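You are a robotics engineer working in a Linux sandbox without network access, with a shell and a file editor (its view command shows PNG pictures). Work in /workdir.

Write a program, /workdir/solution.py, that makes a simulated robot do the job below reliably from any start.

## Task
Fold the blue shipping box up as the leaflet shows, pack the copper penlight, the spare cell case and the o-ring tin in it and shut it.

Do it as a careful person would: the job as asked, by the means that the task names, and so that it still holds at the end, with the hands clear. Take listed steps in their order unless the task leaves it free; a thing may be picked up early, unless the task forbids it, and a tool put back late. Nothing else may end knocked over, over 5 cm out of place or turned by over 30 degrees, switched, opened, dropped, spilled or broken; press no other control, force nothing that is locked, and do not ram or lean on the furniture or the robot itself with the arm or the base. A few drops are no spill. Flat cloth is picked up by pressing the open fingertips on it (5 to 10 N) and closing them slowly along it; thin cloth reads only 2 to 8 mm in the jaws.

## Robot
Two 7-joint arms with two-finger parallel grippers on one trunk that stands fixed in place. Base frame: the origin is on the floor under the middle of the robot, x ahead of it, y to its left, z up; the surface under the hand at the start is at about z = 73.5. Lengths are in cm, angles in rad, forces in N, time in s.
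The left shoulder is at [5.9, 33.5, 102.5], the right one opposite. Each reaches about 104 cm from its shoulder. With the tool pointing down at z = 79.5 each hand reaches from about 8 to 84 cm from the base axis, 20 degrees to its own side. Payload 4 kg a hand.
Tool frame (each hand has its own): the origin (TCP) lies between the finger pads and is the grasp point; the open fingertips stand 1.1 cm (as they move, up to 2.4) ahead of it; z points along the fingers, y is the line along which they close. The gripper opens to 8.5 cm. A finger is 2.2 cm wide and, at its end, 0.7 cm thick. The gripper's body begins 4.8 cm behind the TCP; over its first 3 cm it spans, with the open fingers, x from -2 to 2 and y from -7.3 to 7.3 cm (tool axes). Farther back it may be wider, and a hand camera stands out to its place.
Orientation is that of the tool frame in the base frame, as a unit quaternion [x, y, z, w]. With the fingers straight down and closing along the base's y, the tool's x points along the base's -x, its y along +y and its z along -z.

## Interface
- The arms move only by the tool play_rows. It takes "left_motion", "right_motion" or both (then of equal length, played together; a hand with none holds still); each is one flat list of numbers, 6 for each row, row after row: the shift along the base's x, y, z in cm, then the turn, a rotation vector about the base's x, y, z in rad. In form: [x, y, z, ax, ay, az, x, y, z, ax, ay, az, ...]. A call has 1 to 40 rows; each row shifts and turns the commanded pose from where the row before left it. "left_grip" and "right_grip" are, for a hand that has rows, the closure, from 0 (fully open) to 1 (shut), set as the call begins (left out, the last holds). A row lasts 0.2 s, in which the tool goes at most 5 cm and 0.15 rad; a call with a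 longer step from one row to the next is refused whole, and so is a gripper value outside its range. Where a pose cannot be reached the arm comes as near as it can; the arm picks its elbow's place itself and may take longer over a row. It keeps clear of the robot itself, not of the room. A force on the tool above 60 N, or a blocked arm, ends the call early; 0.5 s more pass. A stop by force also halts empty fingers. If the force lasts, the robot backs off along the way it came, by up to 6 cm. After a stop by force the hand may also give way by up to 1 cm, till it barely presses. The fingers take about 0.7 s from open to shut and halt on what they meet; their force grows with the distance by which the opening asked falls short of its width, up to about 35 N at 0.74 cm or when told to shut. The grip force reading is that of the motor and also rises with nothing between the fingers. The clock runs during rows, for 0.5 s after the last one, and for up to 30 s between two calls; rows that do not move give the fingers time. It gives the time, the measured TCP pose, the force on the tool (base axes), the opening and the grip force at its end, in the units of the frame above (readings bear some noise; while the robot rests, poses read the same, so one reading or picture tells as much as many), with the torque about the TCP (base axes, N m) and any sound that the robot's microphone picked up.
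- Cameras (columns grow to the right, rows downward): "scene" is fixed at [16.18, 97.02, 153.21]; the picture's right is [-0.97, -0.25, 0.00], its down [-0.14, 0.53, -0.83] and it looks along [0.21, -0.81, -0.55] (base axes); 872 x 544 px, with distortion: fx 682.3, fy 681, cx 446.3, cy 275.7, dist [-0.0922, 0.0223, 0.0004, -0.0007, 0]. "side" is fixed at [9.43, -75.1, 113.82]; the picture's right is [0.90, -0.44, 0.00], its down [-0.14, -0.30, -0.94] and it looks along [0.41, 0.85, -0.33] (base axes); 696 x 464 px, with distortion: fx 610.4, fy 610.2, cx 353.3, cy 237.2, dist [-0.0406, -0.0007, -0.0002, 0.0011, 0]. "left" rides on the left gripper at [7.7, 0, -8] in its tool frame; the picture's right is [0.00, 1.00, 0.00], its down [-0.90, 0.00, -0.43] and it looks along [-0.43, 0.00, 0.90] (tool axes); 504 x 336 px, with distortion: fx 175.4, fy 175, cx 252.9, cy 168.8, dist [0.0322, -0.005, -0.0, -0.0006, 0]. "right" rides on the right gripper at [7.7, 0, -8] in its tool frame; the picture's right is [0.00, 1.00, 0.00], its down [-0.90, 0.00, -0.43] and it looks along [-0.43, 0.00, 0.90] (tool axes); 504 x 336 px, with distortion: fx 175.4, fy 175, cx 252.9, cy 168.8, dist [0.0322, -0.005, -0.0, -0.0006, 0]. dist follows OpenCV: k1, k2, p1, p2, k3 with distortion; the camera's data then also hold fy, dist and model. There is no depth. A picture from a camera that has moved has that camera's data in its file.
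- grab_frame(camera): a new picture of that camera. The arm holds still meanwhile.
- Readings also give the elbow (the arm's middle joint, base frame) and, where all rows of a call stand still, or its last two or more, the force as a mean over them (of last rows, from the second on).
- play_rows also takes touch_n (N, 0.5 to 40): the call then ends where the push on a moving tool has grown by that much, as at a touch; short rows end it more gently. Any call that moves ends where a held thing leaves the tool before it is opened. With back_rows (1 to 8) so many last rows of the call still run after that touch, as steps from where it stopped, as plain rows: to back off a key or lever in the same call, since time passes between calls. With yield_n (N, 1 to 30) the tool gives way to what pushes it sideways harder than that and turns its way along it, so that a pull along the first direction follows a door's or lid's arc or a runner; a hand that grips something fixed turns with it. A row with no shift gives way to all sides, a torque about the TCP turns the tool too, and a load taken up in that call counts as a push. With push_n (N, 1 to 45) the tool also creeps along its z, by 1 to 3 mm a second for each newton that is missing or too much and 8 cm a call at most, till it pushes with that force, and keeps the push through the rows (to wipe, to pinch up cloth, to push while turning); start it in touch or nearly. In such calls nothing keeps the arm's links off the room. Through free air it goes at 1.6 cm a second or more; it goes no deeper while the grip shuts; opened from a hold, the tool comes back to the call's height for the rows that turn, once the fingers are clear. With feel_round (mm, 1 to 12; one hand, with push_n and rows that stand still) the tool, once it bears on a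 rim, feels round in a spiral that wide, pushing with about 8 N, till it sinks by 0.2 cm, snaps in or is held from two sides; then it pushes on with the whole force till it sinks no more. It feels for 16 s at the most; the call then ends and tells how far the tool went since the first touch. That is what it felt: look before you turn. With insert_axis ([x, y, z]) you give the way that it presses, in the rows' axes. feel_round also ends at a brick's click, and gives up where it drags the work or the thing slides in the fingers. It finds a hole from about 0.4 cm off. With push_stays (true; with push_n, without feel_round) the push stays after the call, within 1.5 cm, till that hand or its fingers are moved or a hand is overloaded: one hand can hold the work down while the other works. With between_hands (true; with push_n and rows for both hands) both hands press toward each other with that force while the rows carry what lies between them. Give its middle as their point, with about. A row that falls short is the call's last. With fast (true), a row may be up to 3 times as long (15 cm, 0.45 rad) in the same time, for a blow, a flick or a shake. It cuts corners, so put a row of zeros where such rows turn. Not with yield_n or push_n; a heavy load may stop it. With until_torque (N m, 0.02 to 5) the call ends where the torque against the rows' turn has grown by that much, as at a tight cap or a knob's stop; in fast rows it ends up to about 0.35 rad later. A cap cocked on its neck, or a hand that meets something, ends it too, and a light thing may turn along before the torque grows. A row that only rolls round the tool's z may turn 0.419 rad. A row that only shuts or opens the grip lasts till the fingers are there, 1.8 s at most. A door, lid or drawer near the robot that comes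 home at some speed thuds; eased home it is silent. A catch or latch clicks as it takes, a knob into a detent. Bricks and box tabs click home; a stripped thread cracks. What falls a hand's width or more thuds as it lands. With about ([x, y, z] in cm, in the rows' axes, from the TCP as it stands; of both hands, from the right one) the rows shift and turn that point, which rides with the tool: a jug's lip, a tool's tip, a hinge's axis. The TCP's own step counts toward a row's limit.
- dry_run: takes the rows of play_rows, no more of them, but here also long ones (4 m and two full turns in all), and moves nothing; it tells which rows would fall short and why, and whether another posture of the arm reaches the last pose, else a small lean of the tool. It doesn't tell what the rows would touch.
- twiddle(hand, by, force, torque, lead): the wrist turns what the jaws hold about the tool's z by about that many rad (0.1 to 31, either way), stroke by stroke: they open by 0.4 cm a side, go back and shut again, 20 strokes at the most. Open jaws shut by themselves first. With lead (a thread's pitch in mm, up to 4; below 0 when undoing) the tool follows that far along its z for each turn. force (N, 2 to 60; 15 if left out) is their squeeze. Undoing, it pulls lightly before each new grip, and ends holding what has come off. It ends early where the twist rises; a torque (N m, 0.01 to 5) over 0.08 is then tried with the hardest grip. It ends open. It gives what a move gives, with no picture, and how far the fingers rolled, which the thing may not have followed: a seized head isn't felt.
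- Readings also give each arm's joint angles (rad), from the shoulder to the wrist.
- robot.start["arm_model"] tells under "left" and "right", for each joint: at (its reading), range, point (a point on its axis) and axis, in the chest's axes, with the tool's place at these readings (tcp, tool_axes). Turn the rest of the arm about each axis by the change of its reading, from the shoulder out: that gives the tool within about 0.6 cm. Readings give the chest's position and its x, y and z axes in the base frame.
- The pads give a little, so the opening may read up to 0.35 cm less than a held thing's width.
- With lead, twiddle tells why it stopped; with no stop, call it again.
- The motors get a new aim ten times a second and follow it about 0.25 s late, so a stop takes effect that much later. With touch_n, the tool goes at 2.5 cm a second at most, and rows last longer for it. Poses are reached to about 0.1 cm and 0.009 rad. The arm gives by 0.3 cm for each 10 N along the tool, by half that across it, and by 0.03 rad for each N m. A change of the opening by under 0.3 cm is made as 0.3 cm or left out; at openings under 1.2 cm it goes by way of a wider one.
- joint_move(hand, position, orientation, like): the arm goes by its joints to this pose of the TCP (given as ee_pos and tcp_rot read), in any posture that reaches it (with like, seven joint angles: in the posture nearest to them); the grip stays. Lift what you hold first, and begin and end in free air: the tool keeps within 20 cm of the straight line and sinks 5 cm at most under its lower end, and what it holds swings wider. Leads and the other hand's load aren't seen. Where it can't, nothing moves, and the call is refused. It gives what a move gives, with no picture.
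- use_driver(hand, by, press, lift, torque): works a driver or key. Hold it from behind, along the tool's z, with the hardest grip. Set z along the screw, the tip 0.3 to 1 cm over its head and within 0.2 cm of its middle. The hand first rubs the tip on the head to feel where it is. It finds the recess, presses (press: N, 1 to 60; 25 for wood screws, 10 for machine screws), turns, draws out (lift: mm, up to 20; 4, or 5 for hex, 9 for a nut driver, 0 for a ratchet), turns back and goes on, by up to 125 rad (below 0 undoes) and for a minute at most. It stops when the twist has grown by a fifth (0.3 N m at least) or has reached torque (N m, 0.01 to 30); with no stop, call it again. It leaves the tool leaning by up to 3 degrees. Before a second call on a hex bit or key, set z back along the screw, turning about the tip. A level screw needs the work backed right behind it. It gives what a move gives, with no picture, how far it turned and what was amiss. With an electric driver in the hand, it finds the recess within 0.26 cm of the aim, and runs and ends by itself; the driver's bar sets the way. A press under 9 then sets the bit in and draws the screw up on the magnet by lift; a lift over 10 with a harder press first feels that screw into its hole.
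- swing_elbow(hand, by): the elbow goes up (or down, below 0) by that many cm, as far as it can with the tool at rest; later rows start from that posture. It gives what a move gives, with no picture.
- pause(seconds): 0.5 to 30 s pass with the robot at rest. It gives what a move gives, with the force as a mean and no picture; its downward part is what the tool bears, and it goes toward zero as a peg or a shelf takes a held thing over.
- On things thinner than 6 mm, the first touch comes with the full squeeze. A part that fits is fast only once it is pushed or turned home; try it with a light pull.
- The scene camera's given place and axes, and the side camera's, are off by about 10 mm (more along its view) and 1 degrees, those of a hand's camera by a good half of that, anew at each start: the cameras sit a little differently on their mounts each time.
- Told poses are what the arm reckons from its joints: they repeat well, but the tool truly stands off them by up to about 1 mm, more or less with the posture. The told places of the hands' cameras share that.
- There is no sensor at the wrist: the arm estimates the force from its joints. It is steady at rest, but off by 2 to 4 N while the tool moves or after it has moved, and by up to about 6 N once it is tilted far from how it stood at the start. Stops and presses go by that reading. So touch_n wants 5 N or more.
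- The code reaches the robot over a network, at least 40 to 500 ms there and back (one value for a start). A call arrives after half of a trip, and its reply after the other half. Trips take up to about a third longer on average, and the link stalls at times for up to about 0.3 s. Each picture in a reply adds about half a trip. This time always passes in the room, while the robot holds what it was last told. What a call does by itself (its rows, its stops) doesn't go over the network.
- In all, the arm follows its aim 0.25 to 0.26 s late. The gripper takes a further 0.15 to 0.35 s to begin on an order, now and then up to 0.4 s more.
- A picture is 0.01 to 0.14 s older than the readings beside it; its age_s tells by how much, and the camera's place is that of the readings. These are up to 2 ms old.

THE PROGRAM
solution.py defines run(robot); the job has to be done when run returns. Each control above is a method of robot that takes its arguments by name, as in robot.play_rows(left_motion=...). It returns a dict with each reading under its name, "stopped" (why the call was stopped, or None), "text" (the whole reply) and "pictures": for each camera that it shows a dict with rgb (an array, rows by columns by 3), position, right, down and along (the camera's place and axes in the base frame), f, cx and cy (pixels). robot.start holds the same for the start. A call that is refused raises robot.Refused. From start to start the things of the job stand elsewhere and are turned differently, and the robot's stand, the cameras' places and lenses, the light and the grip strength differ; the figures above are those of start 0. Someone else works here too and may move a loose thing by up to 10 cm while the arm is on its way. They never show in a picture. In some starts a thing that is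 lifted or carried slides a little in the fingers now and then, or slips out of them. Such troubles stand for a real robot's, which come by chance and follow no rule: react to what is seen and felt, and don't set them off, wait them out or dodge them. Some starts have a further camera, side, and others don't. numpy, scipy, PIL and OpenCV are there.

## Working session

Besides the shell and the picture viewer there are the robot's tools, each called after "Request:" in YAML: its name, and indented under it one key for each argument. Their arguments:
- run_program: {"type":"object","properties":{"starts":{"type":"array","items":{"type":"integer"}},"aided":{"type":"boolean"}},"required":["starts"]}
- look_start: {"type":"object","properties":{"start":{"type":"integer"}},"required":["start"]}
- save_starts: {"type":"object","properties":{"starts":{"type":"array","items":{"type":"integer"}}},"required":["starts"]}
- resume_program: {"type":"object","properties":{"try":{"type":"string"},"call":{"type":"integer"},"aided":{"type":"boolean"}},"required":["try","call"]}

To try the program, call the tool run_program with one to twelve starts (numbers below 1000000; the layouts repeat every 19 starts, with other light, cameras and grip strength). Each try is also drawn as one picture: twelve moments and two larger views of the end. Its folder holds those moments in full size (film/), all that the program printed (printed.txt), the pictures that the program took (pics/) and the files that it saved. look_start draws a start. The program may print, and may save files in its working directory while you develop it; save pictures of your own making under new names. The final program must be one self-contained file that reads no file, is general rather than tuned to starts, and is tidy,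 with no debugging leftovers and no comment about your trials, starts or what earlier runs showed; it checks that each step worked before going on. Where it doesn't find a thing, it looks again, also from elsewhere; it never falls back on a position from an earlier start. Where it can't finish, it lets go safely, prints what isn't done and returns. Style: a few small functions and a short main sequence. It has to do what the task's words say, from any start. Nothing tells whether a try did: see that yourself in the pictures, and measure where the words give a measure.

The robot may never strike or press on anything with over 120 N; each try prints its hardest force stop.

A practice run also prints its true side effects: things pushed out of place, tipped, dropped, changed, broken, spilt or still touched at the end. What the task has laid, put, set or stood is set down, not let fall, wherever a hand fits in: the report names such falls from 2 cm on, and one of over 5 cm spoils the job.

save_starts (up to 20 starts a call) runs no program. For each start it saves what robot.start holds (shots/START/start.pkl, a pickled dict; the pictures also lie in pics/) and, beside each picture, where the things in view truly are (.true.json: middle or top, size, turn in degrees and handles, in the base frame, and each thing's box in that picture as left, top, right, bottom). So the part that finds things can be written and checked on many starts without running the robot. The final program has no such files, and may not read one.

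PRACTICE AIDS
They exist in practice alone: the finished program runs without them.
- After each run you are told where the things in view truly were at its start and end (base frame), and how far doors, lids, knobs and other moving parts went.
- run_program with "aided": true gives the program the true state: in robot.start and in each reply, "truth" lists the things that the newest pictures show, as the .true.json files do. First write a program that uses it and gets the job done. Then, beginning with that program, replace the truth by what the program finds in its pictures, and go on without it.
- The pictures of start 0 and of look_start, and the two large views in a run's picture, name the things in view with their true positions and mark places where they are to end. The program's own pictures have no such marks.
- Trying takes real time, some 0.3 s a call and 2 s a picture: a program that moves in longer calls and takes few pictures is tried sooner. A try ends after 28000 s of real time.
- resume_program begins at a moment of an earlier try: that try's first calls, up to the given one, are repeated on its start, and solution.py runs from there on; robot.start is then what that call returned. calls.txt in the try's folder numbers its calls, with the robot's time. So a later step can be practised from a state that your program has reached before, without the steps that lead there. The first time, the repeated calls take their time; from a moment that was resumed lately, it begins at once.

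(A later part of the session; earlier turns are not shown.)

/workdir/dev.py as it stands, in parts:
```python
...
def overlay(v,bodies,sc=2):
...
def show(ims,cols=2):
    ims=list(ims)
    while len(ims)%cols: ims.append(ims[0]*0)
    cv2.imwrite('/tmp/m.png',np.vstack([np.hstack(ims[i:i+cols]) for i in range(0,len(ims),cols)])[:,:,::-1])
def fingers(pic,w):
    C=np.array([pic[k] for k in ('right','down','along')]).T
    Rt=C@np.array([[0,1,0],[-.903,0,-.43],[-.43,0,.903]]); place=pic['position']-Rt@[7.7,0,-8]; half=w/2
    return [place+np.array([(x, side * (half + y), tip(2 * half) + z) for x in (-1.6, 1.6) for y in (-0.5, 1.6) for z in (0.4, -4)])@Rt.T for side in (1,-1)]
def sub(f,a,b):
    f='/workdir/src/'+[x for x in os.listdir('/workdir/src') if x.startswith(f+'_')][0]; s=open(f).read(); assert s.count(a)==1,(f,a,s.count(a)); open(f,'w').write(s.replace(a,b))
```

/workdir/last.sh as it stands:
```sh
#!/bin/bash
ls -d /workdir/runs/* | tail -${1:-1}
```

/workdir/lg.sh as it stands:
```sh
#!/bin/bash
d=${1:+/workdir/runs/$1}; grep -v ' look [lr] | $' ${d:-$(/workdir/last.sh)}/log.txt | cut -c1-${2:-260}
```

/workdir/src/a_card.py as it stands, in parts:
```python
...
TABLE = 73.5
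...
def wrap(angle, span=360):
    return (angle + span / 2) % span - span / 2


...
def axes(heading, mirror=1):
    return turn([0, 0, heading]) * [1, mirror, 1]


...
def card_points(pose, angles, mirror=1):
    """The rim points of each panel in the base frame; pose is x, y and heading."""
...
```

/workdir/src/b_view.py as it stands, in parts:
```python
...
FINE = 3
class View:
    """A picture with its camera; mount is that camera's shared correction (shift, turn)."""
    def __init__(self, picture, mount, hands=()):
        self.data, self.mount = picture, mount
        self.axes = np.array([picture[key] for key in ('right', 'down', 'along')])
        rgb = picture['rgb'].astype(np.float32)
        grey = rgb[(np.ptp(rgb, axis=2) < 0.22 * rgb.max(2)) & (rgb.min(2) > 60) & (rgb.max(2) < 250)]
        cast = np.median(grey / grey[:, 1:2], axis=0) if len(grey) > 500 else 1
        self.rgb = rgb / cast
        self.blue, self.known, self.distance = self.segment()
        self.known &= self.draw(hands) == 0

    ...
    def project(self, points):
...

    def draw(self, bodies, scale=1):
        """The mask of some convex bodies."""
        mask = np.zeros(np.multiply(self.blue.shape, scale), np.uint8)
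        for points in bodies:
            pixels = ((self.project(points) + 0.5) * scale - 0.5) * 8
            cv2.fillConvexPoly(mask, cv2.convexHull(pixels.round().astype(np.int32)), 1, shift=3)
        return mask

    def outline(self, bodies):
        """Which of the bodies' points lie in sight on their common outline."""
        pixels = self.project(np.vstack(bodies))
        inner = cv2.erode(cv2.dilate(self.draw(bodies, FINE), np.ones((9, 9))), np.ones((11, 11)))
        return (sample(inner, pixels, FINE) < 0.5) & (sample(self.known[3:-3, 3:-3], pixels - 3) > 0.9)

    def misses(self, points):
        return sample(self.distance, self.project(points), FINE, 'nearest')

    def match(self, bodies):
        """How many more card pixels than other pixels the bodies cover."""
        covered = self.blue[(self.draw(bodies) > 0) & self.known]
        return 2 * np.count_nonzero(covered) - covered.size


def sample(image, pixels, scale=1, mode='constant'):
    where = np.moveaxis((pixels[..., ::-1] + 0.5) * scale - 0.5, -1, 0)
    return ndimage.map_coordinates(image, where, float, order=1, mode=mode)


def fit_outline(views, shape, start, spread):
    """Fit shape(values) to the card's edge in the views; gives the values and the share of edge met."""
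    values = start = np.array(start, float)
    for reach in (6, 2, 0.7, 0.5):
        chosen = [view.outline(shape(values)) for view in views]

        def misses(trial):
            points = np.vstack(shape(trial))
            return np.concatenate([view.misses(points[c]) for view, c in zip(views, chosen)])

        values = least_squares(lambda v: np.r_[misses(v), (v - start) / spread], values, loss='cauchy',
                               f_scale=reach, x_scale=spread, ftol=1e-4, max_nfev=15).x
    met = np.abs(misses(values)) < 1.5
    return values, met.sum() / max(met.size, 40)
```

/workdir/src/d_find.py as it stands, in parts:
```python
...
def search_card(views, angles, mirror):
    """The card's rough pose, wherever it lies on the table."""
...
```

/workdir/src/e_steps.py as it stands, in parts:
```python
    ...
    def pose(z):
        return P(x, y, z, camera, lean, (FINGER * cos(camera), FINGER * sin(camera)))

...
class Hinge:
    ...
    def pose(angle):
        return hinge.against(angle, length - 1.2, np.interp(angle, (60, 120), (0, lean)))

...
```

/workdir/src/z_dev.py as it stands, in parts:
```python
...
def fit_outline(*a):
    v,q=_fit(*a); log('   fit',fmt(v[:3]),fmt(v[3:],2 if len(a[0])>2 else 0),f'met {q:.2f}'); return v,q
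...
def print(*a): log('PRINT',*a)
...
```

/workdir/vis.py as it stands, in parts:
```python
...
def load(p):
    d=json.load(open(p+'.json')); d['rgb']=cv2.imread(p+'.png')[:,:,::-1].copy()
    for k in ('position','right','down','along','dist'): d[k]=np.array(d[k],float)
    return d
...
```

```bash
cd /workdir && cat xlib.py | head -120; cat vis.py | head -30; ./lg.sh 040_start26 200 | tail -90
```

```text
import numpy as np, json
from scipy.spatial.transform import Rotation as Rot
np.set_printoptions(precision=2,suppress=True,linewidth=200)
DOWN = Rot.from_quat([0,1,0,0])
TABLE=73.5
rad=np.radians
def log(*a):
    with open('log.txt','a') as f: print(*a,file=f)
def fmt(v,n=2): return ','.join(f'{x:.{n}f}' for x in v)
def tip(w): return 1.1+np.sqrt(5.75**2-(3.7-(8.54-w)/2)**2)-4.4
def rz(d): return Rot.from_rotvec([0,0,rad(d)])
def cos(d): return np.cos(rad(d))
def sin(d): return np.sin(rad(d))
def P(x,y,z,yaw=0,lx=0,ly=0,ox=0,oy=0): return np.array([x,y,z,yaw,lx,ly,ox,oy],float)
SH={'left side':'LS','right side':'RS','left front ear':'LFE','right front ear':'RFE','left back ear':'LBE','right back ear':'RBE','front wall':'FW','wall top':'TOP','inner wall':'IW','back wall':'BW','lid':'LID','lid flap':'FLAP','left lid wing':'LW','right lid wing':'RW'}
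class X:
    def __init__(s,robot,box=None):
        s.r=robot; s.o=st=robot.start; s.n=0; s.shown={}
        s.w={h:st[h+'_width'] for h in ('left','right')}
        s.T={}; s.upd(st); s.pose={}; s.par={}
        for h in s.w: s.pose[h]=(np.array(st[h+'_ee_pos']),Rot.from_quat(st[h+'_tcp_rot']))
        if 'box' not in s.T and box is None: s.look('left','right')
        s.frame(box)
    def upd(s,o):
        s.fresh={t['name'].replace('blue shipping box','').strip() or 'box':t for t in o.get('truth',[])}
        s.T.update(s.fresh)
    def frame(s,box=None):
        if box is None: b=s.T['box']; box=(b['centre'][0],b['centre'][1],b['yaw']+90)
        s.c=np.array([box[0],box[1],TABLE]); s.R=rz(box[2]); s.yaw=box[2]
        for h in s.w: s.par[h]=s.params(h)
    def params(s,h):
        p,Rw=s.pose[h]; R=s.R.inv()*Rw*DOWN.inv(); up=R.apply([0,0,1]); a=np.degrees(np.arccos(min(1,up[2])))
        l=up[:2]/max(1e-9,np.hypot(*up[:2]))*a
        yaw=np.degrees((Rot.from_rotvec(rad([-l[1],l[0],0])).inv()*R).as_rotvec()[2])
        yaw=(yaw+s.yaw+35)%360-35-s.yaw if h=='left' else (yaw+s.yaw-35)%360-325-s.yaw
        return P(*s.R.inv().apply(p+Rw.apply([0,0,tip(s.w[h])])-s.c),yaw,*l)
    def world(s,h,q):
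        Rw=s.R*Rot.from_rotvec(rad([-q[5],q[4],0]))*rz(q[3])*DOWN
        return s.c+s.R.apply(q[:3])-Rw.apply([q[6],q[7],tip(s.w[h])]),Rw
    def where(s,h):
        R=Rot.from_quat(s.o[h+'_tcp_rot'])
        return s.R.inv().apply(np.array(s.o[h+'_ee_pos'])+R.apply([*s.par[h][6:],tip(s.o[h+'_width'])])-s.c)
    def force(s,h): return s.R.inv().apply(s.o[h+'_wrist_force'])
    def move(s,left=None,right=None,v=3.0,lw=None,rw=None,hold=0,tag=None,sync=False,**kw):
        Q={h:(p if isinstance(p,list) else [p]) for h,p in (('left',left),('right',right)) if p is not None}
        for h,w in (('left',lw),('right',rw)):
            if w is not None:
                s.w[h]=w; kw[h+'_grip']=float(np.clip(1-w/8.5,0,1)); Q.setdefault(h,[s.par[h]])
        n=max(len(p) for p in Q.values()); rows={h:[] for h in Q}
        for i in range(n):
            G={h:p[min(i,len(p)-1)] for h,p in Q.items()}
            for k in range(1,200):
                W={h:[s.pose[h]]+[s.world(h,s.par[h]+(G[h]-s.par[h])*j/k) for j in range(1,k+1)] for h in G}
                D={h:[np.r_[b[0]-a[0],(b[1]*a[1].inv()).as_rotvec()] for a,b in zip(w,w[1:])] for h,w in W.items()}
                if all(np.linalg.norm(d[:3])<4.8 and np.linalg.norm(d[3:])<.145 for h in D for d in D[h]) and all(np.linalg.norm((G[h]-s.par[h])[:3])/k<=v for h in G): break
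            for h in G: rows[h]+=D[h]; s.pose[h]=W[h][-1]; s.par[h]=G[h]
        for h in Q: rows[h]+=[np.zeros(6)]*hold
        N=len(next(iter(rows.values())))
        for a in range(0,N,40):
            s.o=o=s.r.play_rows(**{h+'_motion':[float(x) for x in np.ravel(rows[h][a:a+40])] for h in Q},**kw); s.n+=1
            s.upd(o); short=False
            for k in o:
                if not k.startswith(('left_','right_','chest','left joints','right joints')) and k not in('text','time','truth','pictures') and o[k]: log('  !!',k,o[k]); short|='out of reach' in k
            if o['stopped'] or short or 'push_n' in kw:
                for h in Q: s.pose[h]=(np.array(o[h+'_ee_pos']),Rot.from_quat(o[h+'_tcp_rot'])); s.par[h]=s.params(h)
                break
        if sync:
            for h in Q: s.pose[h]=(np.array(o[h+'_ee_pos']),Rot.from_quat(o[h+'_tcp_rot']))
        if tag is not None: log(f'[{s.n}]',tag,*[f"{h[0]}:{fmt(s.where(h))} F {fmt(s.force(h),0)} w{o[h+'_width']:.1f}" for h in Q],s.angles(s.fresh))
        return o
    def angles(s,F):
        b=F.get('box'); t=''
        if b:
            d=s.R.inv().apply(np.array(b['centre'])-s.c)-[0,0,.1]; dy=(b['yaw']+90-s.yaw+180)%360-180
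            if np.abs(d).max()>.12 or abs(dy)>.6 or b['tilt']: t=f"box {fmt(d,1)} {dy:.0f} tilt{b['tilt']} "
        out=[]
        if t!=s.shown.get('box',''): out.append(t or 'box home'); s.shown['box']=t
        for k,v in SH.items():
            if k in F and abs(F[k]['now']-s.shown.get(k,0))>.9: out.append(f"{v}={F[k]['now']:.0f}"); s.shown[k]=F[k]['now']
        return '| '+' '.join(out)
    def look(s,*cams,tag=''):
        F={}
        for c in cams: s.upd(s.r.grab_frame(camera=c)); F.update(s.fresh); s.n+=1
        log(f'[{s.n}]  look',tag,s.angles(F),'  (unseen:',*[v for k,v in SH.items() if k not in s.fresh],')')
    def pause(s,t): s.o=s.r.pause(seconds=t); s.upd(s.o); s.n+=1; log(f'[{s.n}]  pause',t,s.angles(s.fresh))
import json,cv2,numpy as np
def load(p):
    d=json.load(open(p+'.json')); d['rgb']=cv2.imread(p+'.png')[:,:,::-1].copy()
    for k in ('position','right','down','along','dist'): d[k]=np.array(d[k],float)
    return d
def project(c,P):
    q=np.asarray(P,float)-c['position']; z=q@c['along']; x=q@c['right']/z; y=q@c['down']/z
    k1,k2,p1,p2,k3=c['dist']; r=x*x+y*y; g=1+k1*r+k2*r*r+k3*r**3
    u=c['f']*(x*g+2*p1*x*y+p2*(r+2*x*x))+c['cx']; v=c['fy']*(y*g+p1*(r+2*y*y)+2*p2*x*y)+c['cy']
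    bad=(z<=0)|(r>4)
    return np.stack([np.where(bad,-1e4,u),np.where(bad,-1e4,v)],-1)
def ortho(c,ctr,yaw,xr,yr,z,s):
    X,Y=np.meshgrid(np.arange(xr[0],xr[1],1/s),np.arange(yr[1],yr[0],-1/s))
    ca,sa=np.cos(yaw),np.sin(yaw)
    P=np.stack([ctr[0]+ca*X-sa*Y,ctr[1]+sa*X+ca*Y,X*0+z],-1)
    uv=project(c,P).astype(np.float32)
    return cv2.remap(c['rgb'],uv[...,0],uv[...,1],cv2.INTER_CUBIC)
   fit 44.59,-1.67,-90.21 84,77,80 met 0.95
   err -0.17,-0.11 0.2 fS 84/79 nS 77/71 nEf 80/91
== step 6 call 86 fold an ear in
[87] 207s hold b:9.00,0.02,1.47 F -0,-0,-0 w0.0 | box -0.2,-0.1 -0
[88] 209s hold b:8.98,0.02,0.19 F 3,5,20 w0.0 | 
[89] 214s hover f:-10.71,-12.25,9.93 F 1,-1,-0 w0.0 (oth 3,5,20) | 
   fit 44.40,-1.82,-90.15  met 0.95
   err -0.32,-0.30 0.1
[91] 217s fold_ear f:-10.63,-12.31,0.96 F 1,-2,0 w0.0 (oth 3,5,20) | box -0.3,-0.3 -0
[92] 220s fold_ear f:-5.06,-5.40,1.82 F -0,-0,0 w0.0 (oth 3,5,20) | box -0.3,-0.3 -0 tilt1 fS=85 fEf=114
[93] 222s fold_ear f:-1.87,-8.01,1.30 F 0,-1,0 w0.0 (oth 3,5,20) | box -0.3,-0.3 -0 fS=75 fEf=162
[94] 224s fold_ear (oth 3,5,20) | 
[95] 226s fold_ear f:-7.97,-5.85,1.99 F 2,-1,0 w0.0 (oth 3,5,20) | fEf=91
[96] 229s stand_back f:-10.15,-0.02,20.00 F 1,-1,-0 w0.0 b:19.87,-0.08,20.05 F 2,1,-2 w0.0 | 
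   fit 44.63,-1.62,-90.31 79,76,244,80 met 0.96
   err -0.12,-0.07 0.3 fS 79/74 nS 76/71 nEf 244/91 fEf 80/91
== step 7 call 98 fold an ear in
[99] 235s hold f:-9.08,-0.10,1.55 F 1,-2,-1 w0.0 | box -0.1,-0.1 -0
[100] 237s hold f:-8.87,0.03,0.17 F -0,3,20 w0.0 | 
[101] 243s hover (oth 0,3,20) b:10.74,12.27,10.12 F 2,0,-2 w0.0 | 
   fit 44.89,-1.47,-90.22  met 0.73
   err 0.03,0.09 0.2
[103] 246s fold_ear (oth 0,3,20) b:10.66,12.32,0.89 F 1,0,-2 w0.0 | box 0.0,0.1 -0
[104] 249s fold_ear (oth 0,3,20) b:5.05,5.34,1.82 F 3,0,0 w0.0 | box 0.0,0.1 -0 tilt1 nS=83 nEb=111
[105] 251s fold_ear (oth 0,3,20) b:1.83,8.02,1.29 F 2,-0,-0 w0.0 | box 0.0,0.1 -0 nS=71 nEb=162
[106] 254s fold_ear (oth 0,3,20) | 
[107] 256s fold_ear (oth -0,3,21) b:7.84,5.90,2.07 F 1,-1,-0 w0.0 | nEb=91
[108] 259s stand_back f:-10.06,0.08,20.02 F -0,-1,-1 w0.0 b:19.77,-0.07,20.05 F -0,1,-2 w0.0 | 
   fit 44.66,-1.60,-90.14 79,75,821,93,85 met 0.95
   err -0.10,-0.14 0.1 fS 79/74 nS 75/70 nEf 821/91 fEf 93/91 nEb 85/91
== step 8 call 110 fold an ear in
[111] 263s hold f:-8.97,0.03,1.44 F 0,-1,-0 w0.0 | box -0.1,-0.1 -0
[112] 265s hold f:-9.00,-0.07,0.15 F -2,3,19 w0.0 | 
[113] 270s hover (oth -2,3,20) b:10.64,-12.29,10.00 F 1,-1,-2 w0.0 | 
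   fit 44.50,-1.62,-90.26  met 0.89
   err -0.12,-0.30 0.3
[115] 272s fold_ear (oth -1,3,20) b:10.68,-12.29,0.93 F 1,-1,-1 w0.0 | box -0.1,-0.3 -0
[116] 276s fold_ear (oth -2,3,19) b:5.09,-5.37,1.86 F 2,1,-1 w0.0 | box -0.1,-0.3 -0 tilt1 fS=85 fEb=109
[117] 278s fold_ear (oth -1,3,20) b:1.86,-8.09,1.31 F 2,-0,-1 w0.0 | box -0.1,-0.3 -0 fS=75 fEb=160
[118] 280s fold_ear (oth -1,3,20) | 
[119] 282s fold_ear (oth -2,3,20) b:7.88,-5.93,2.07 F 2,1,-2 w0.0 | fEb=90
[120] 285s stand_back f:-10.12,0.09,20.08 F 1,-1,-0 w0.0 b:19.78,-0.17,20.01 F 0,1,-0 w0.0 | 
   fit 44.61,-1.57,-90.21 79,76,814,93,85,110 met 0.94
   err -0.07,-0.19 0.2 fS 79/74 nS 76/70 nEf 814/91 fEf 93/91 nEb 85/91 fEb 110/90
== step 9 call 122 crease the inner wall
[123] 292s hold b:-7.72,-0.15,1.51 F 2,-1,1 w0.0 | 
[124] 293s hold b:-7.75,-0.02,0.19 F 10,4,25 w0.0 | 
[125] 296s hover f:-17.29,0.04,10.06 F 1,-2,-0 w0.0 (oth 10,4,25) | 
   fit 44.77,-1.75,-90.05  met 0.99
   err -0.35,-0.03 0.0
[127] 299s lift_edge f:-17.20,0.04,0.57 F 1,-2,-0 w0.0 (oth 10,4,25) | box -0.4,-0.0 -0
[128] 301s lift_edge f:-16.52,-0.09,-0.07 F -16,0,5 w0.0 (oth 10,4,25) | 
[129] 303s lift_edge f:-13.45,-0.12,3.91 F -2,-3,1 w0.0 (oth 10,4,25) | TOP=16 IW=56
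[130] 306s crease f:-8.52,-0.09,3.70 F -7,-1,7 w0.0 (oth 10,4,24) | IW=120
[131] 312s crease (oth -6,-1,6) (oth 10,4,24) | TOP=14
[132] 314s crease f:-15.36,0.02,5.37 F 0,-2,0 w0.0 (oth 10,4,25) | TOP=2 IW=70
[133] 318s stand_back f:-10.22,-0.10,20.00 F 1,-1,-0 w0.0 b:19.86,0.03,20.05 F 1,0,0 w0.0 | 
   fit 44.66,-1.58,-90.23 79,76,814,92,85,111,185,-117 met 0.93
   err -0.08,-0.14 0.2 fS 79/74 nS 76/70 nEf 814/91 fEf 92/91 nEb 85/91 fEb 111/90 IW 185/70 TOP -117/2
== step 10 call 135 lock the front wall
[136] 326s hold b:4.30,1.13,1.49 F 5,0,-0 w0.0 | box -0.1,-0.1 -0
[137] 328s hold b:4.23,0.91,0.22 F 7,5,32 w0.0 | 
[138] 330s hover f:-12.23,-0.05,10.02 F 1,-1,-0 w0.0 (oth 8,5,32) | 
   fit 44.76,-2.18,-89.74  met 0.76
   err -0.68,-0.04 -0.3
[140] 333s lift_edge f:-12.42,-0.06,4.44 F 0,-1,2 w0.0 !! stopped: stopped in row 4 (left hand): the force on the tool passed its limit at 60 N (the readings are from after the stop); the commanded po
PRINT lock the front wall: stopped in row 4 (left hand): the force on the tool passed its limit at 60 N (the readings are from after the stop); the commanded pose is now the measured one
[141] 336s stand_back f:-10.17,-0.08,19.97 F 0,-2,-0 w0.0 b:19.74,-0.02,19.88 F 1,1,-0 w0.0 | 
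   fit 44.68,-1.53,-90.13 79,76,821,93,86,111,76,-2,1 met 0.91
   err -0.03,-0.12 0.1 fS 79/74 nS 76/70 nEf 821/91 fEf 93/91 nEb 86/91 fEb 111/90 IW 76/68 TOP -2/2 FW 1/-0
Traceback (most recent call last):
  File "solution.py", line 1006, in wrapped
    try: main(SPY[0])
         ~~~~^^^^^^^^
  File "solution.py", line 925, in run
    fold_up(rig)
    ~~~~~~~^^^^^
  File "solution.py", line 914, in fold_up
    attempt(rig, 'lock the front wall', lambda: raise_front_wall(rig), {'front': 90, 'top': 78, 'inner': 102}, lambda: 'click' in rig.heard)
    ~~~~~~~^^^^^^^^^^^^^^^^^^^^^^^^^^^^^^^^^^^^^^^^^^^^^^^^^^^^^^^^^^^^^^^^^^^^^^^^^^^^^^^^^^^^^^^^^^^^^^^^^^^^^^^^^^^^^^^^^^^^^^^^^^^^^^^^^
  File "solution.py", line 1030, in attempt
    return _attempt(rig,what,counted,*a,**k)
  File "solution.py", line 523, in attempt
    step()
    ~~~~^^
  File "solution.py", line 1028, in counted
    if n[0]>TRIES[0]: raise SystemError('no more tries')
                      ^^^^^^^^^^^^^^^^^^^^^^^^^^^^^^^^^^
SystemError: no more tries
```

```bash
cd /workdir && ls runs/040_start26 runs/040_start26/pics | head -120; cat mont.py
```

```text
runs/040_start26:
calls.txt
film
film.png
log.txt
pics
printed.txt
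shots.pkl
solution.py
state1.txt
state10.txt
state2.txt
state3.txt
state4.txt
state5.txt
state6.txt
state7.txt
state8.txt
state9.txt

runs/040_start26/pics:
046_right.json
046_right.png
048_left.json
048_left.png
049_right.json
049_right.png
055_left.json
055_left.png
066_left.json
066_left.png
067_right.json
067_right.png
078_left.json
078_left.png
079_right.json
079_right.png
085_right.json
085_right.png
095_left.json
095_left.png
096_right.json
096_right.png
101_left.json
101_left.png
110_left.json
110_left.png
111_right.json
111_right.png
116_left.json
116_left.png
124_left.json
124_left.png
125_right.json
125_right.png
130_right.json
130_right.png
138_left.json
138_left.png
139_right.json
139_right.png
143_right.json
143_right.png
151_left.json
151_left.png
152_right.json
152_right.png
157_left.json
157_left.png
166_left.json
166_left.png
167_right.json
167_right.png
172_left.json
172_left.png
175_left.json
175_left.png
176_right.json
176_right.png
import sys
from PIL import Image
# usage: mont.py out cols scale rot files...
out,cols,sc,rot=sys.argv[1],int(sys.argv[2]),float(sys.argv[3]),int(sys.argv[4])
ims=[Image.open(f).convert('RGB') for f in sys.argv[5:]]
ims=[m.rotate(rot,expand=True).resize((int(m.width*sc),int(m.height*sc)),Image.LANCZOS) for m in ims]
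w=max(m.width for m in ims);h=max(m.height for m in ims)
W=Image.new('RGB',(w*cols,h*((len(ims)+cols-1)//cols)))
for i,m in enumerate(ims): W.paste(m,(i%cols*w,i//cols*h))
W.save(out)
```

```bash
cd /workdir && cat >> dev.py <<'EOF'
import pickle
def run_shots(run):
    """list of (shot, picture) of a run"""
    d=f'/workdir/runs/{run}'; S=pickle.load(open(d+'/shots.pkl','rb')); F=sorted(glob.glob(d+'/pics/*.png'))
    F=[f for f in F if not os.path.basename(f).startswith('000_')][-len(S):]
    return [(s,load(f[:-4])) for s,f in zip(S,F)]
def view_of(s,p):
    return View(p,s['mounts'][s['cam']].copy(),fingers(p,float(s['widths'][s['cam']=='right'])))
def true_state(s):
    m=s['mirror']; T=s['truth']; N={'front wall':'front','wall top':'top','inner wall':'inner','back wall':'back','lid':'lid','lid flap':'flap'}
    for w,k in (('left',m),('right',-m)): N.update({f'{w} side':('side',k),f'{w} front ear':('ear',k,-1),f'{w} back ear':('ear',k,1),f'{w} lid wing':('wing',k)})
    b=T['box']; return np.array([*b['centre'][:2],b['yaw']+90]),{v:T[k]['now'] for k,v in N.items() if k in T}
EOF
cat > t5.py <<'EOF'
from dev import *
L=run_shots(sys.argv[1]); ns=list(map(int,sys.argv[2:])); ims=[]
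for s,p in L:
    if s['n'] in ns:
        v=view_of(s,p); pose,ang=true_state(s); ims.append(overlay(v,card_points(pose,ang,s['mirror'])))
print([(s['n'],s['cam'][0]) for s,p in L]); show(ims,2)
EOF
python3 t5.py 040_start26 134 135 139 102
```

```text
[(37, 'l'), (38, 'r'), (42, 'l'), (50, 'l'), (51, 'r'), (60, 'l'), (61, 'r'), (65, 'r'), (73, 'l'), (74, 'r'), (78, 'l'), (85, 'l'), (86, 'r'), (90, 'l'), (97, 'l'), (98, 'r'), (102, 'r'), (109, 'l'), (110, 'r'), (114, 'r'), (121, 'l'), (122, 'r'), (126, 'l'), (134, 'l'), (135, 'r'), (139, 'l'), (142, 'l'), (143, 'r')]
```

View /tmp/m.png

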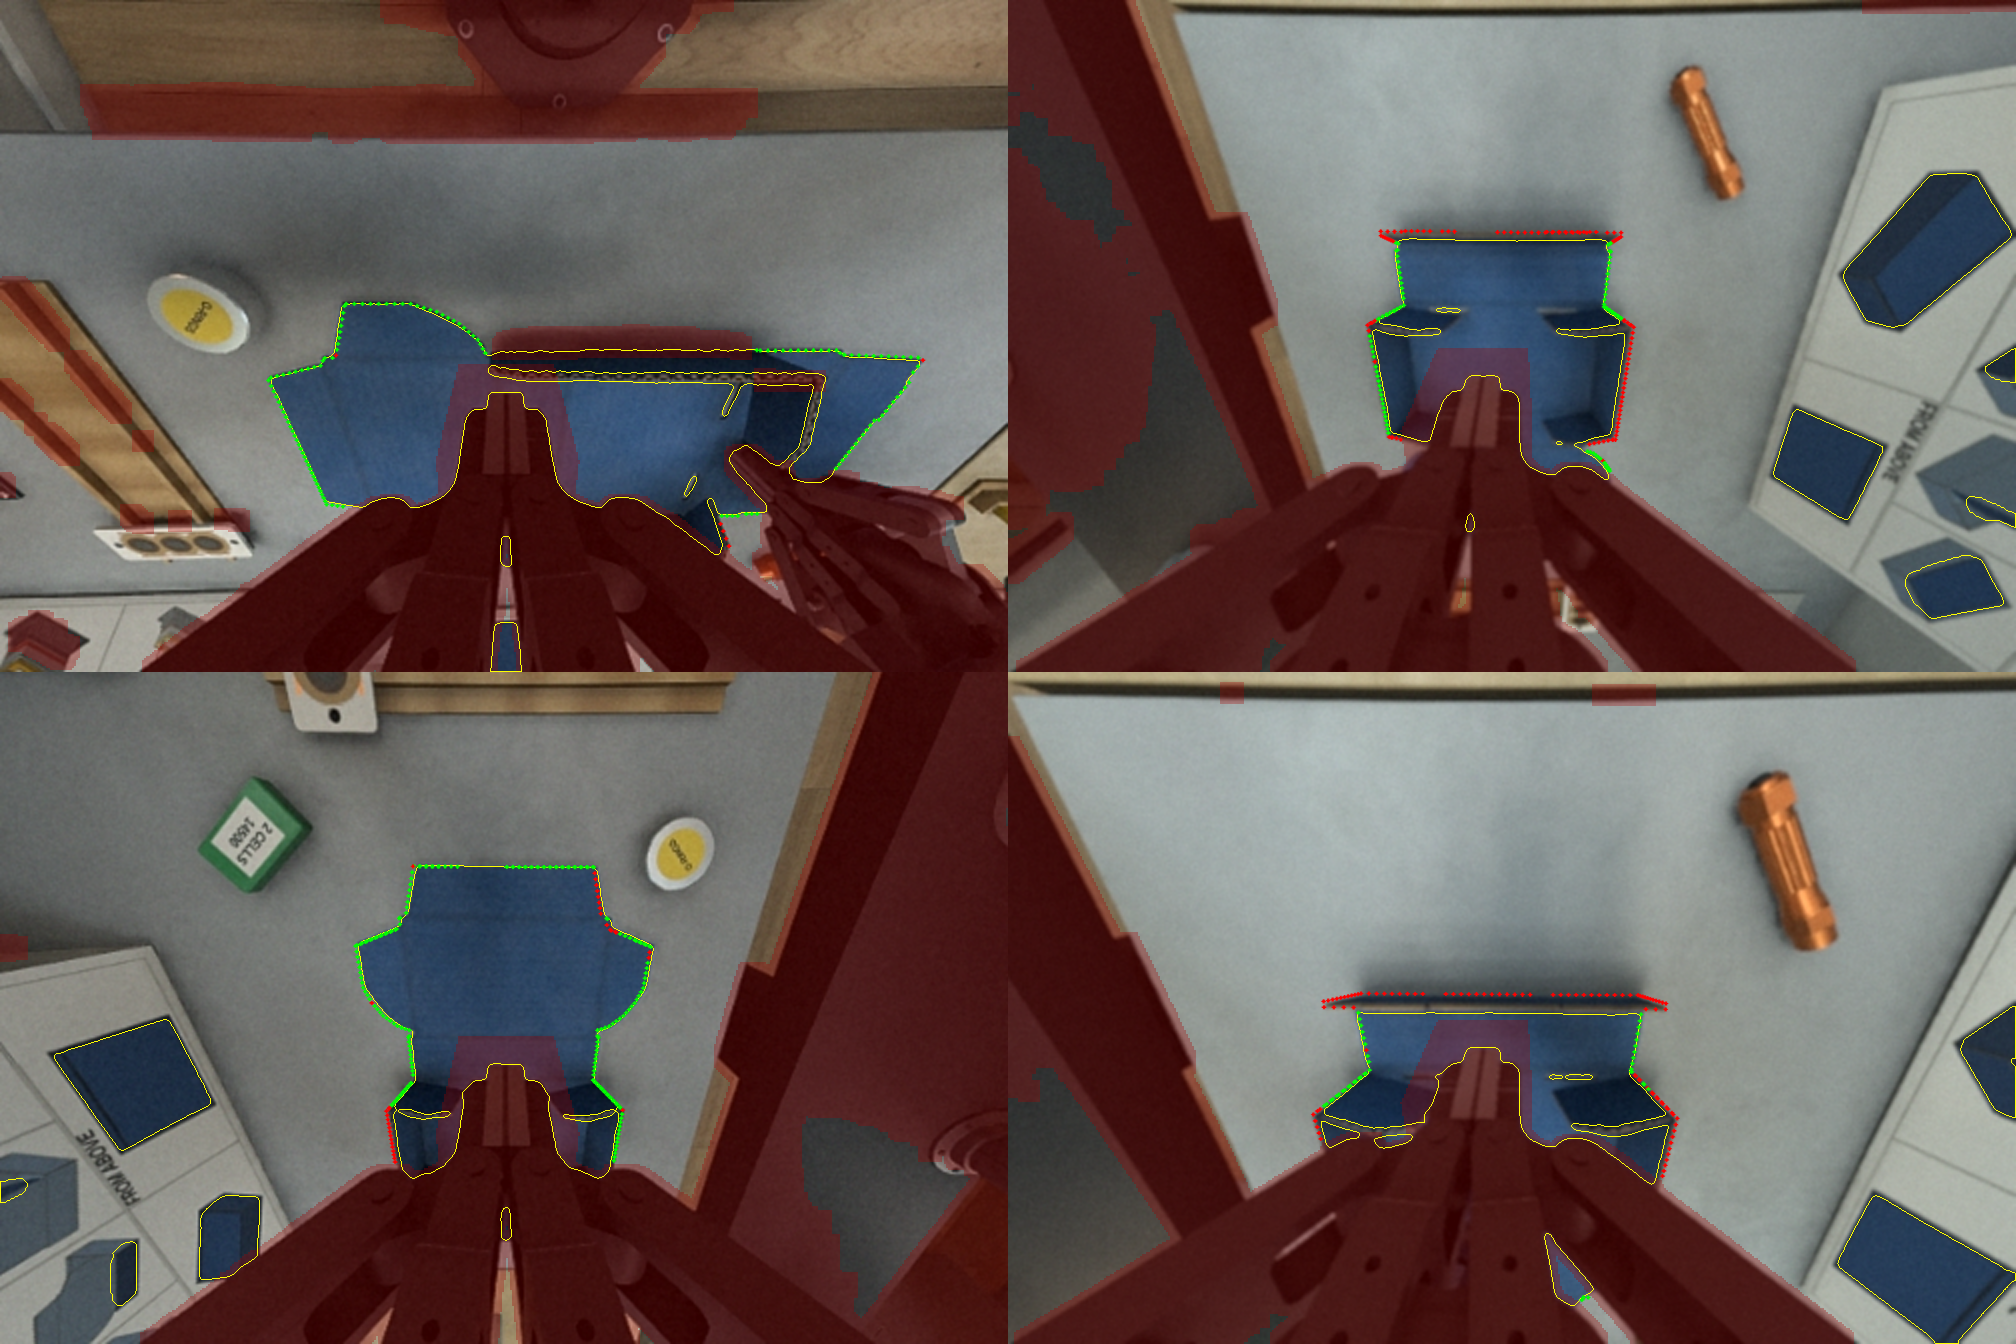

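```bash
cd /workdir && cp -r src /tmp/src_old && python3 - <<'EOF'
from dev import *
sub('b','''    def draw(self, bodies, scale=1):
        """The mask of some convex bodies."""
        mask = np.zeros(np.multiply(self.blue.shape, scale), np.uint8)
        for points in bodies:
            pixels = ((self.project(points) + 0.5) * scale - 0.5) * 8
            cv2.fillConvexPoly(mask, cv2.convexHull(pixels.round().astype(np.int32)), 1, shift=3)
        return mask

    def outline(self, bodies):
        """Which of the bodies' points lie in sight on their common outline."""
        pixels = self.project(np.vstack(bodies))
        inner = cv2.erode(cv2.dilate(self.draw(bodies, FINE), np.ones((9, 9))), np.ones((11, 11)))
        return (sample(inner, pixels, FINE) < 0.5) & (sample(self.known[3:-3, 3:-3], pixels - 3) > 0.9)
''','''    def draw(self, layers, scale=1):
        """A mask painted with convex bodies, each with its value."""
        mask = np.zeros(np.multiply(self.blue.shape, scale), np.uint8)
        for points, value in layers:
            pixels = ((self.project(points) + 0.5) * scale - 0.5) * 8
            cv2.fillConvexPoly(mask, cv2.convexHull(pixels.round().astype(np.int32)), value, shift=3)
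        return mask

    def depth(self, points):
        return np.square(points - self.data['position']).sum(1).mean()

    def facing(self, points):
        """Which of a panel's points belong to the face that is turned to the camera."""
        under, top = map(self.depth, np.split(points, 2))
        return np.repeat([under < top, under >= top], len(points) // 2)

    def faces(self, panels, scale=1):
        """Where the card should look blue: on its faces, but not on its cut edges."""
        panels = sorted(panels, key=self.depth, reverse=True)
        standing = [points for points in panels if points[:, 2].max() > TABLE + 1]
        layers = [(points[self.facing(points)], 1) for points in panels]
        for points in standing:
            layers += [(points, 0), (points[self.facing(points)], 1)]
        return self.draw(layers, scale)

    def outline(self, panels):
        """Which of the panels' points lie in sight on the outline of the blue."""
        pixels = self.project(np.vstack(panels))
        solid = cv2.morphologyEx(self.faces(panels, FINE), cv2.MORPH_OPEN, disc(5))
        solid = cv2.morphologyEx(solid, cv2.MORPH_CLOSE, disc(8))
        rim = sample(cv2.morphologyEx(solid, cv2.MORPH_GRADIENT, disc(2)), pixels, FINE) > 0.5
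        return rim & np.concatenate(list(map(self.facing, panels))) & (sample(self.known[3:-3, 3:-3], pixels - 3) > 0.9)
''')
sub('b','self.known &= self.draw(hands) == 0','self.known &= self.draw((finger, 1) for finger in hands) == 0')
sub('b','''    def match(self, bodies):
        """How many more card pixels than other pixels the bodies cover."""
        covered = self.blue[(self.draw(bodies) > 0) & self.known]''','''    def match(self, panels):
        """How many more blue pixels than other pixels the panels' faces cover."""
        covered = self.blue[(self.faces(panels, FINE)[1::FINE, 1::FINE] > 0) & self.known]''')
sub('b','''def sample(''','''def disc(radius):
    return cv2.getStructuringElement(cv2.MORPH_ELLIPSE, (2 * radius + 1,) * 2)


def sample(''')
sub('b','''        values = least_squares(lambda v: np.r_[misses(v), (v - start) / spread], values, loss='cauchy',
                               f_scale=reach, x_scale=spread, ftol=1e-4, max_nfev=15).x''','''        values = least_squares(lambda v: np.r_[reach * np.arctan(misses(v) / reach), (v - start) / spread], values,
                               x_scale=spread, ftol=1e-4, max_nfev=15).x''')
sub('b','for reach in (6, 2, 0.7, 0.5):','for reach in (8, 3, 1, 0.7):')
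EOF
cat > t6.py <<'EOF'
from dev import *
def calibrate(run):
    F=[f for f in sorted(glob.glob(f'/workdir/runs/{run}/pics/*.png')) if not os.path.basename(f).startswith('000_')][:6]
    M={'left':np.zeros(6),'right':np.zeros(6)}; views=[]
    for f in F:
        p=load(f[:-4]); views.append(View(p,M[f[:-4].split('_')[-1]],fingers(p,8.5)))
    def shape(v): M['left'][:],M['right'][:]=v[3:9],v[9:]; return card_points(v[:3],{})
    t=time.process_time(); v,met=fit_outline(views,shape,np.r_[search_card(views,{},1),[0]*12],[10,10,30]+[1]*12); shape(v); print('survey',v,met,time.process_time()-t); return M
def short(v): return v if isinstance(v,str) else ('n' if v[1]>0 else 'f')+v[0][0].upper()+('' if len(v)<3 else 'b' if v[2]>0 else 'f')
if __name__=='__main__':
  M=calibrate(sys.argv[2]); L=run_shots(sys.argv[1]); G=[]
  for s,p in L:
    s['mounts']=M
    if G and G[-1][-1][0]['n']==s['n']-1: G[-1].append((s,p))
    else: G.append([(s,p)])
  for g in G:
    s=g[-1][0]; pose,ang=true_state(s); t=time.process_time(); views=[view_of(*x) for x in g]; m=s['mirror']
    names=[k for k in ang if abs(ang[k])>20] if len(g)>1 else []
    coarse={n:max(range(0,121,5),key=lambda a:sum(v.match(card_points(pose,{**ang,n:a},m)) for v in views)) for n in names[-1:]}
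    v,met=fit_outline(views,lambda v:card_points(v[:3],{**ang,**dict(zip(names,v[3:]))},m),[*(pose+[.3,-.3,1]),*(ang[n]+4 for n in names)],[3,3,9]+[8]*len(names))
    print(s['n'],[x[0]['cam'][0] for x in g],(v[:2]-pose[:2])@axes(pose[2],m)[:2,:2],f'{wrap(v[2]-pose[2]):.1f} met {met:.2f}',*[f'{short(n)} {a:.0f}/{ang[n]:.0f}' for n,a in zip(names,v[3:])],{short(k):a for k,a in coarse.items()},f'{time.process_time()-t:.1f}s')
EOF
python3 t6.py 040_start26 038_start26
```

```text
survey [44.24 -1.81 -0.99  1.16  0.45 -0.26 -0.02 -0.22 -0.18 -0.1   0.04  0.41  0.45  0.58 -0.3 ] 0.9969088098918083 1.6386285109999998
38 ['l', 'r'] [-0.17  0.13] 0.1 met 0.99 {} 0.3s
42 ['l'] [-0.13  0.15] 0.2 met 0.95 {} 0.2s
51 ['l', 'r'] [-0.1   0.07] 0.1 met 0.98 fS 83/79 {'fS': 80} 0.4s
61 ['l', 'r'] [0.13 0.13] 0.1 met 1.00 fS 80/79 {'fS': 80} 0.4s
65 ['r'] [-0.08 -0.01] 0.1 met 0.98 {} 0.2s
74 ['l', 'r'] [0.08 0.12] -0.2 met 0.98 fS 80/79 nS 76/75 {'nS': 75} 0.4s
78 ['l'] [ 0.19 -0.04] -0.2 met 1.00 {} 0.2s
86 ['l', 'r'] [0.17 0.13] -0.2 met 0.98 fS 80/79 nS 73/71 nEf 95/91 {'nEf': 90} 0.5s
90 ['l'] [0.26 0.1 ] -0.1 met 0.96 {} 0.2s
98 ['l', 'r'] [0.11 0.07] -0.3 met 0.99 fS 76/74 fEf 95/91 nS 72/71 nEf 95/91 {'nEf': 90} 0.5s
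102 ['r'] [-0.03  0.12] -0.1 met 1.00 {} 0.2s
110 ['l', 'r'] [0.08 0.15] -0.1 met 0.99 fS 75/74 fEf 91/91 nS 72/70 nEf 89/91 nEb 98/91 {'nEb': 90} 0.5s
114 ['r'] [0.19 0.15] -0.3 met 0.99 {} 0.2s
122 ['l', 'r'] [0.08 0.2 ] -0.2 met 0.98 fS 75/74 fEf 97/91 fEb 96/90 nS 73/70 nEf 91/91 nEb 96/91 {'nEb': 90} 0.5s
126 ['l'] [0.19 0.13] -0.3 met 1.00 {} 0.2s
135 ['l', 'r'] [0.07 0.15] -0.2 met 0.99 inner 71/70 fS 76/74 fEf 95/91 fEb 96/90 nS 72/70 nEf 95/91 nEb 97/91 {'nEb': 90} 0.5s
139 ['l'] [1.32 0.14] 0.1 met 0.71 {} 0.2s
143 ['l', 'r'] [0.01 0.13] -0.1 met 0.98 inner 70/68 fS 76/74 fEf 91/91 fEb 96/90 nS 72/70 nEf 92/91 nEb 97/91 {'nEb': 90} 0.5s
```

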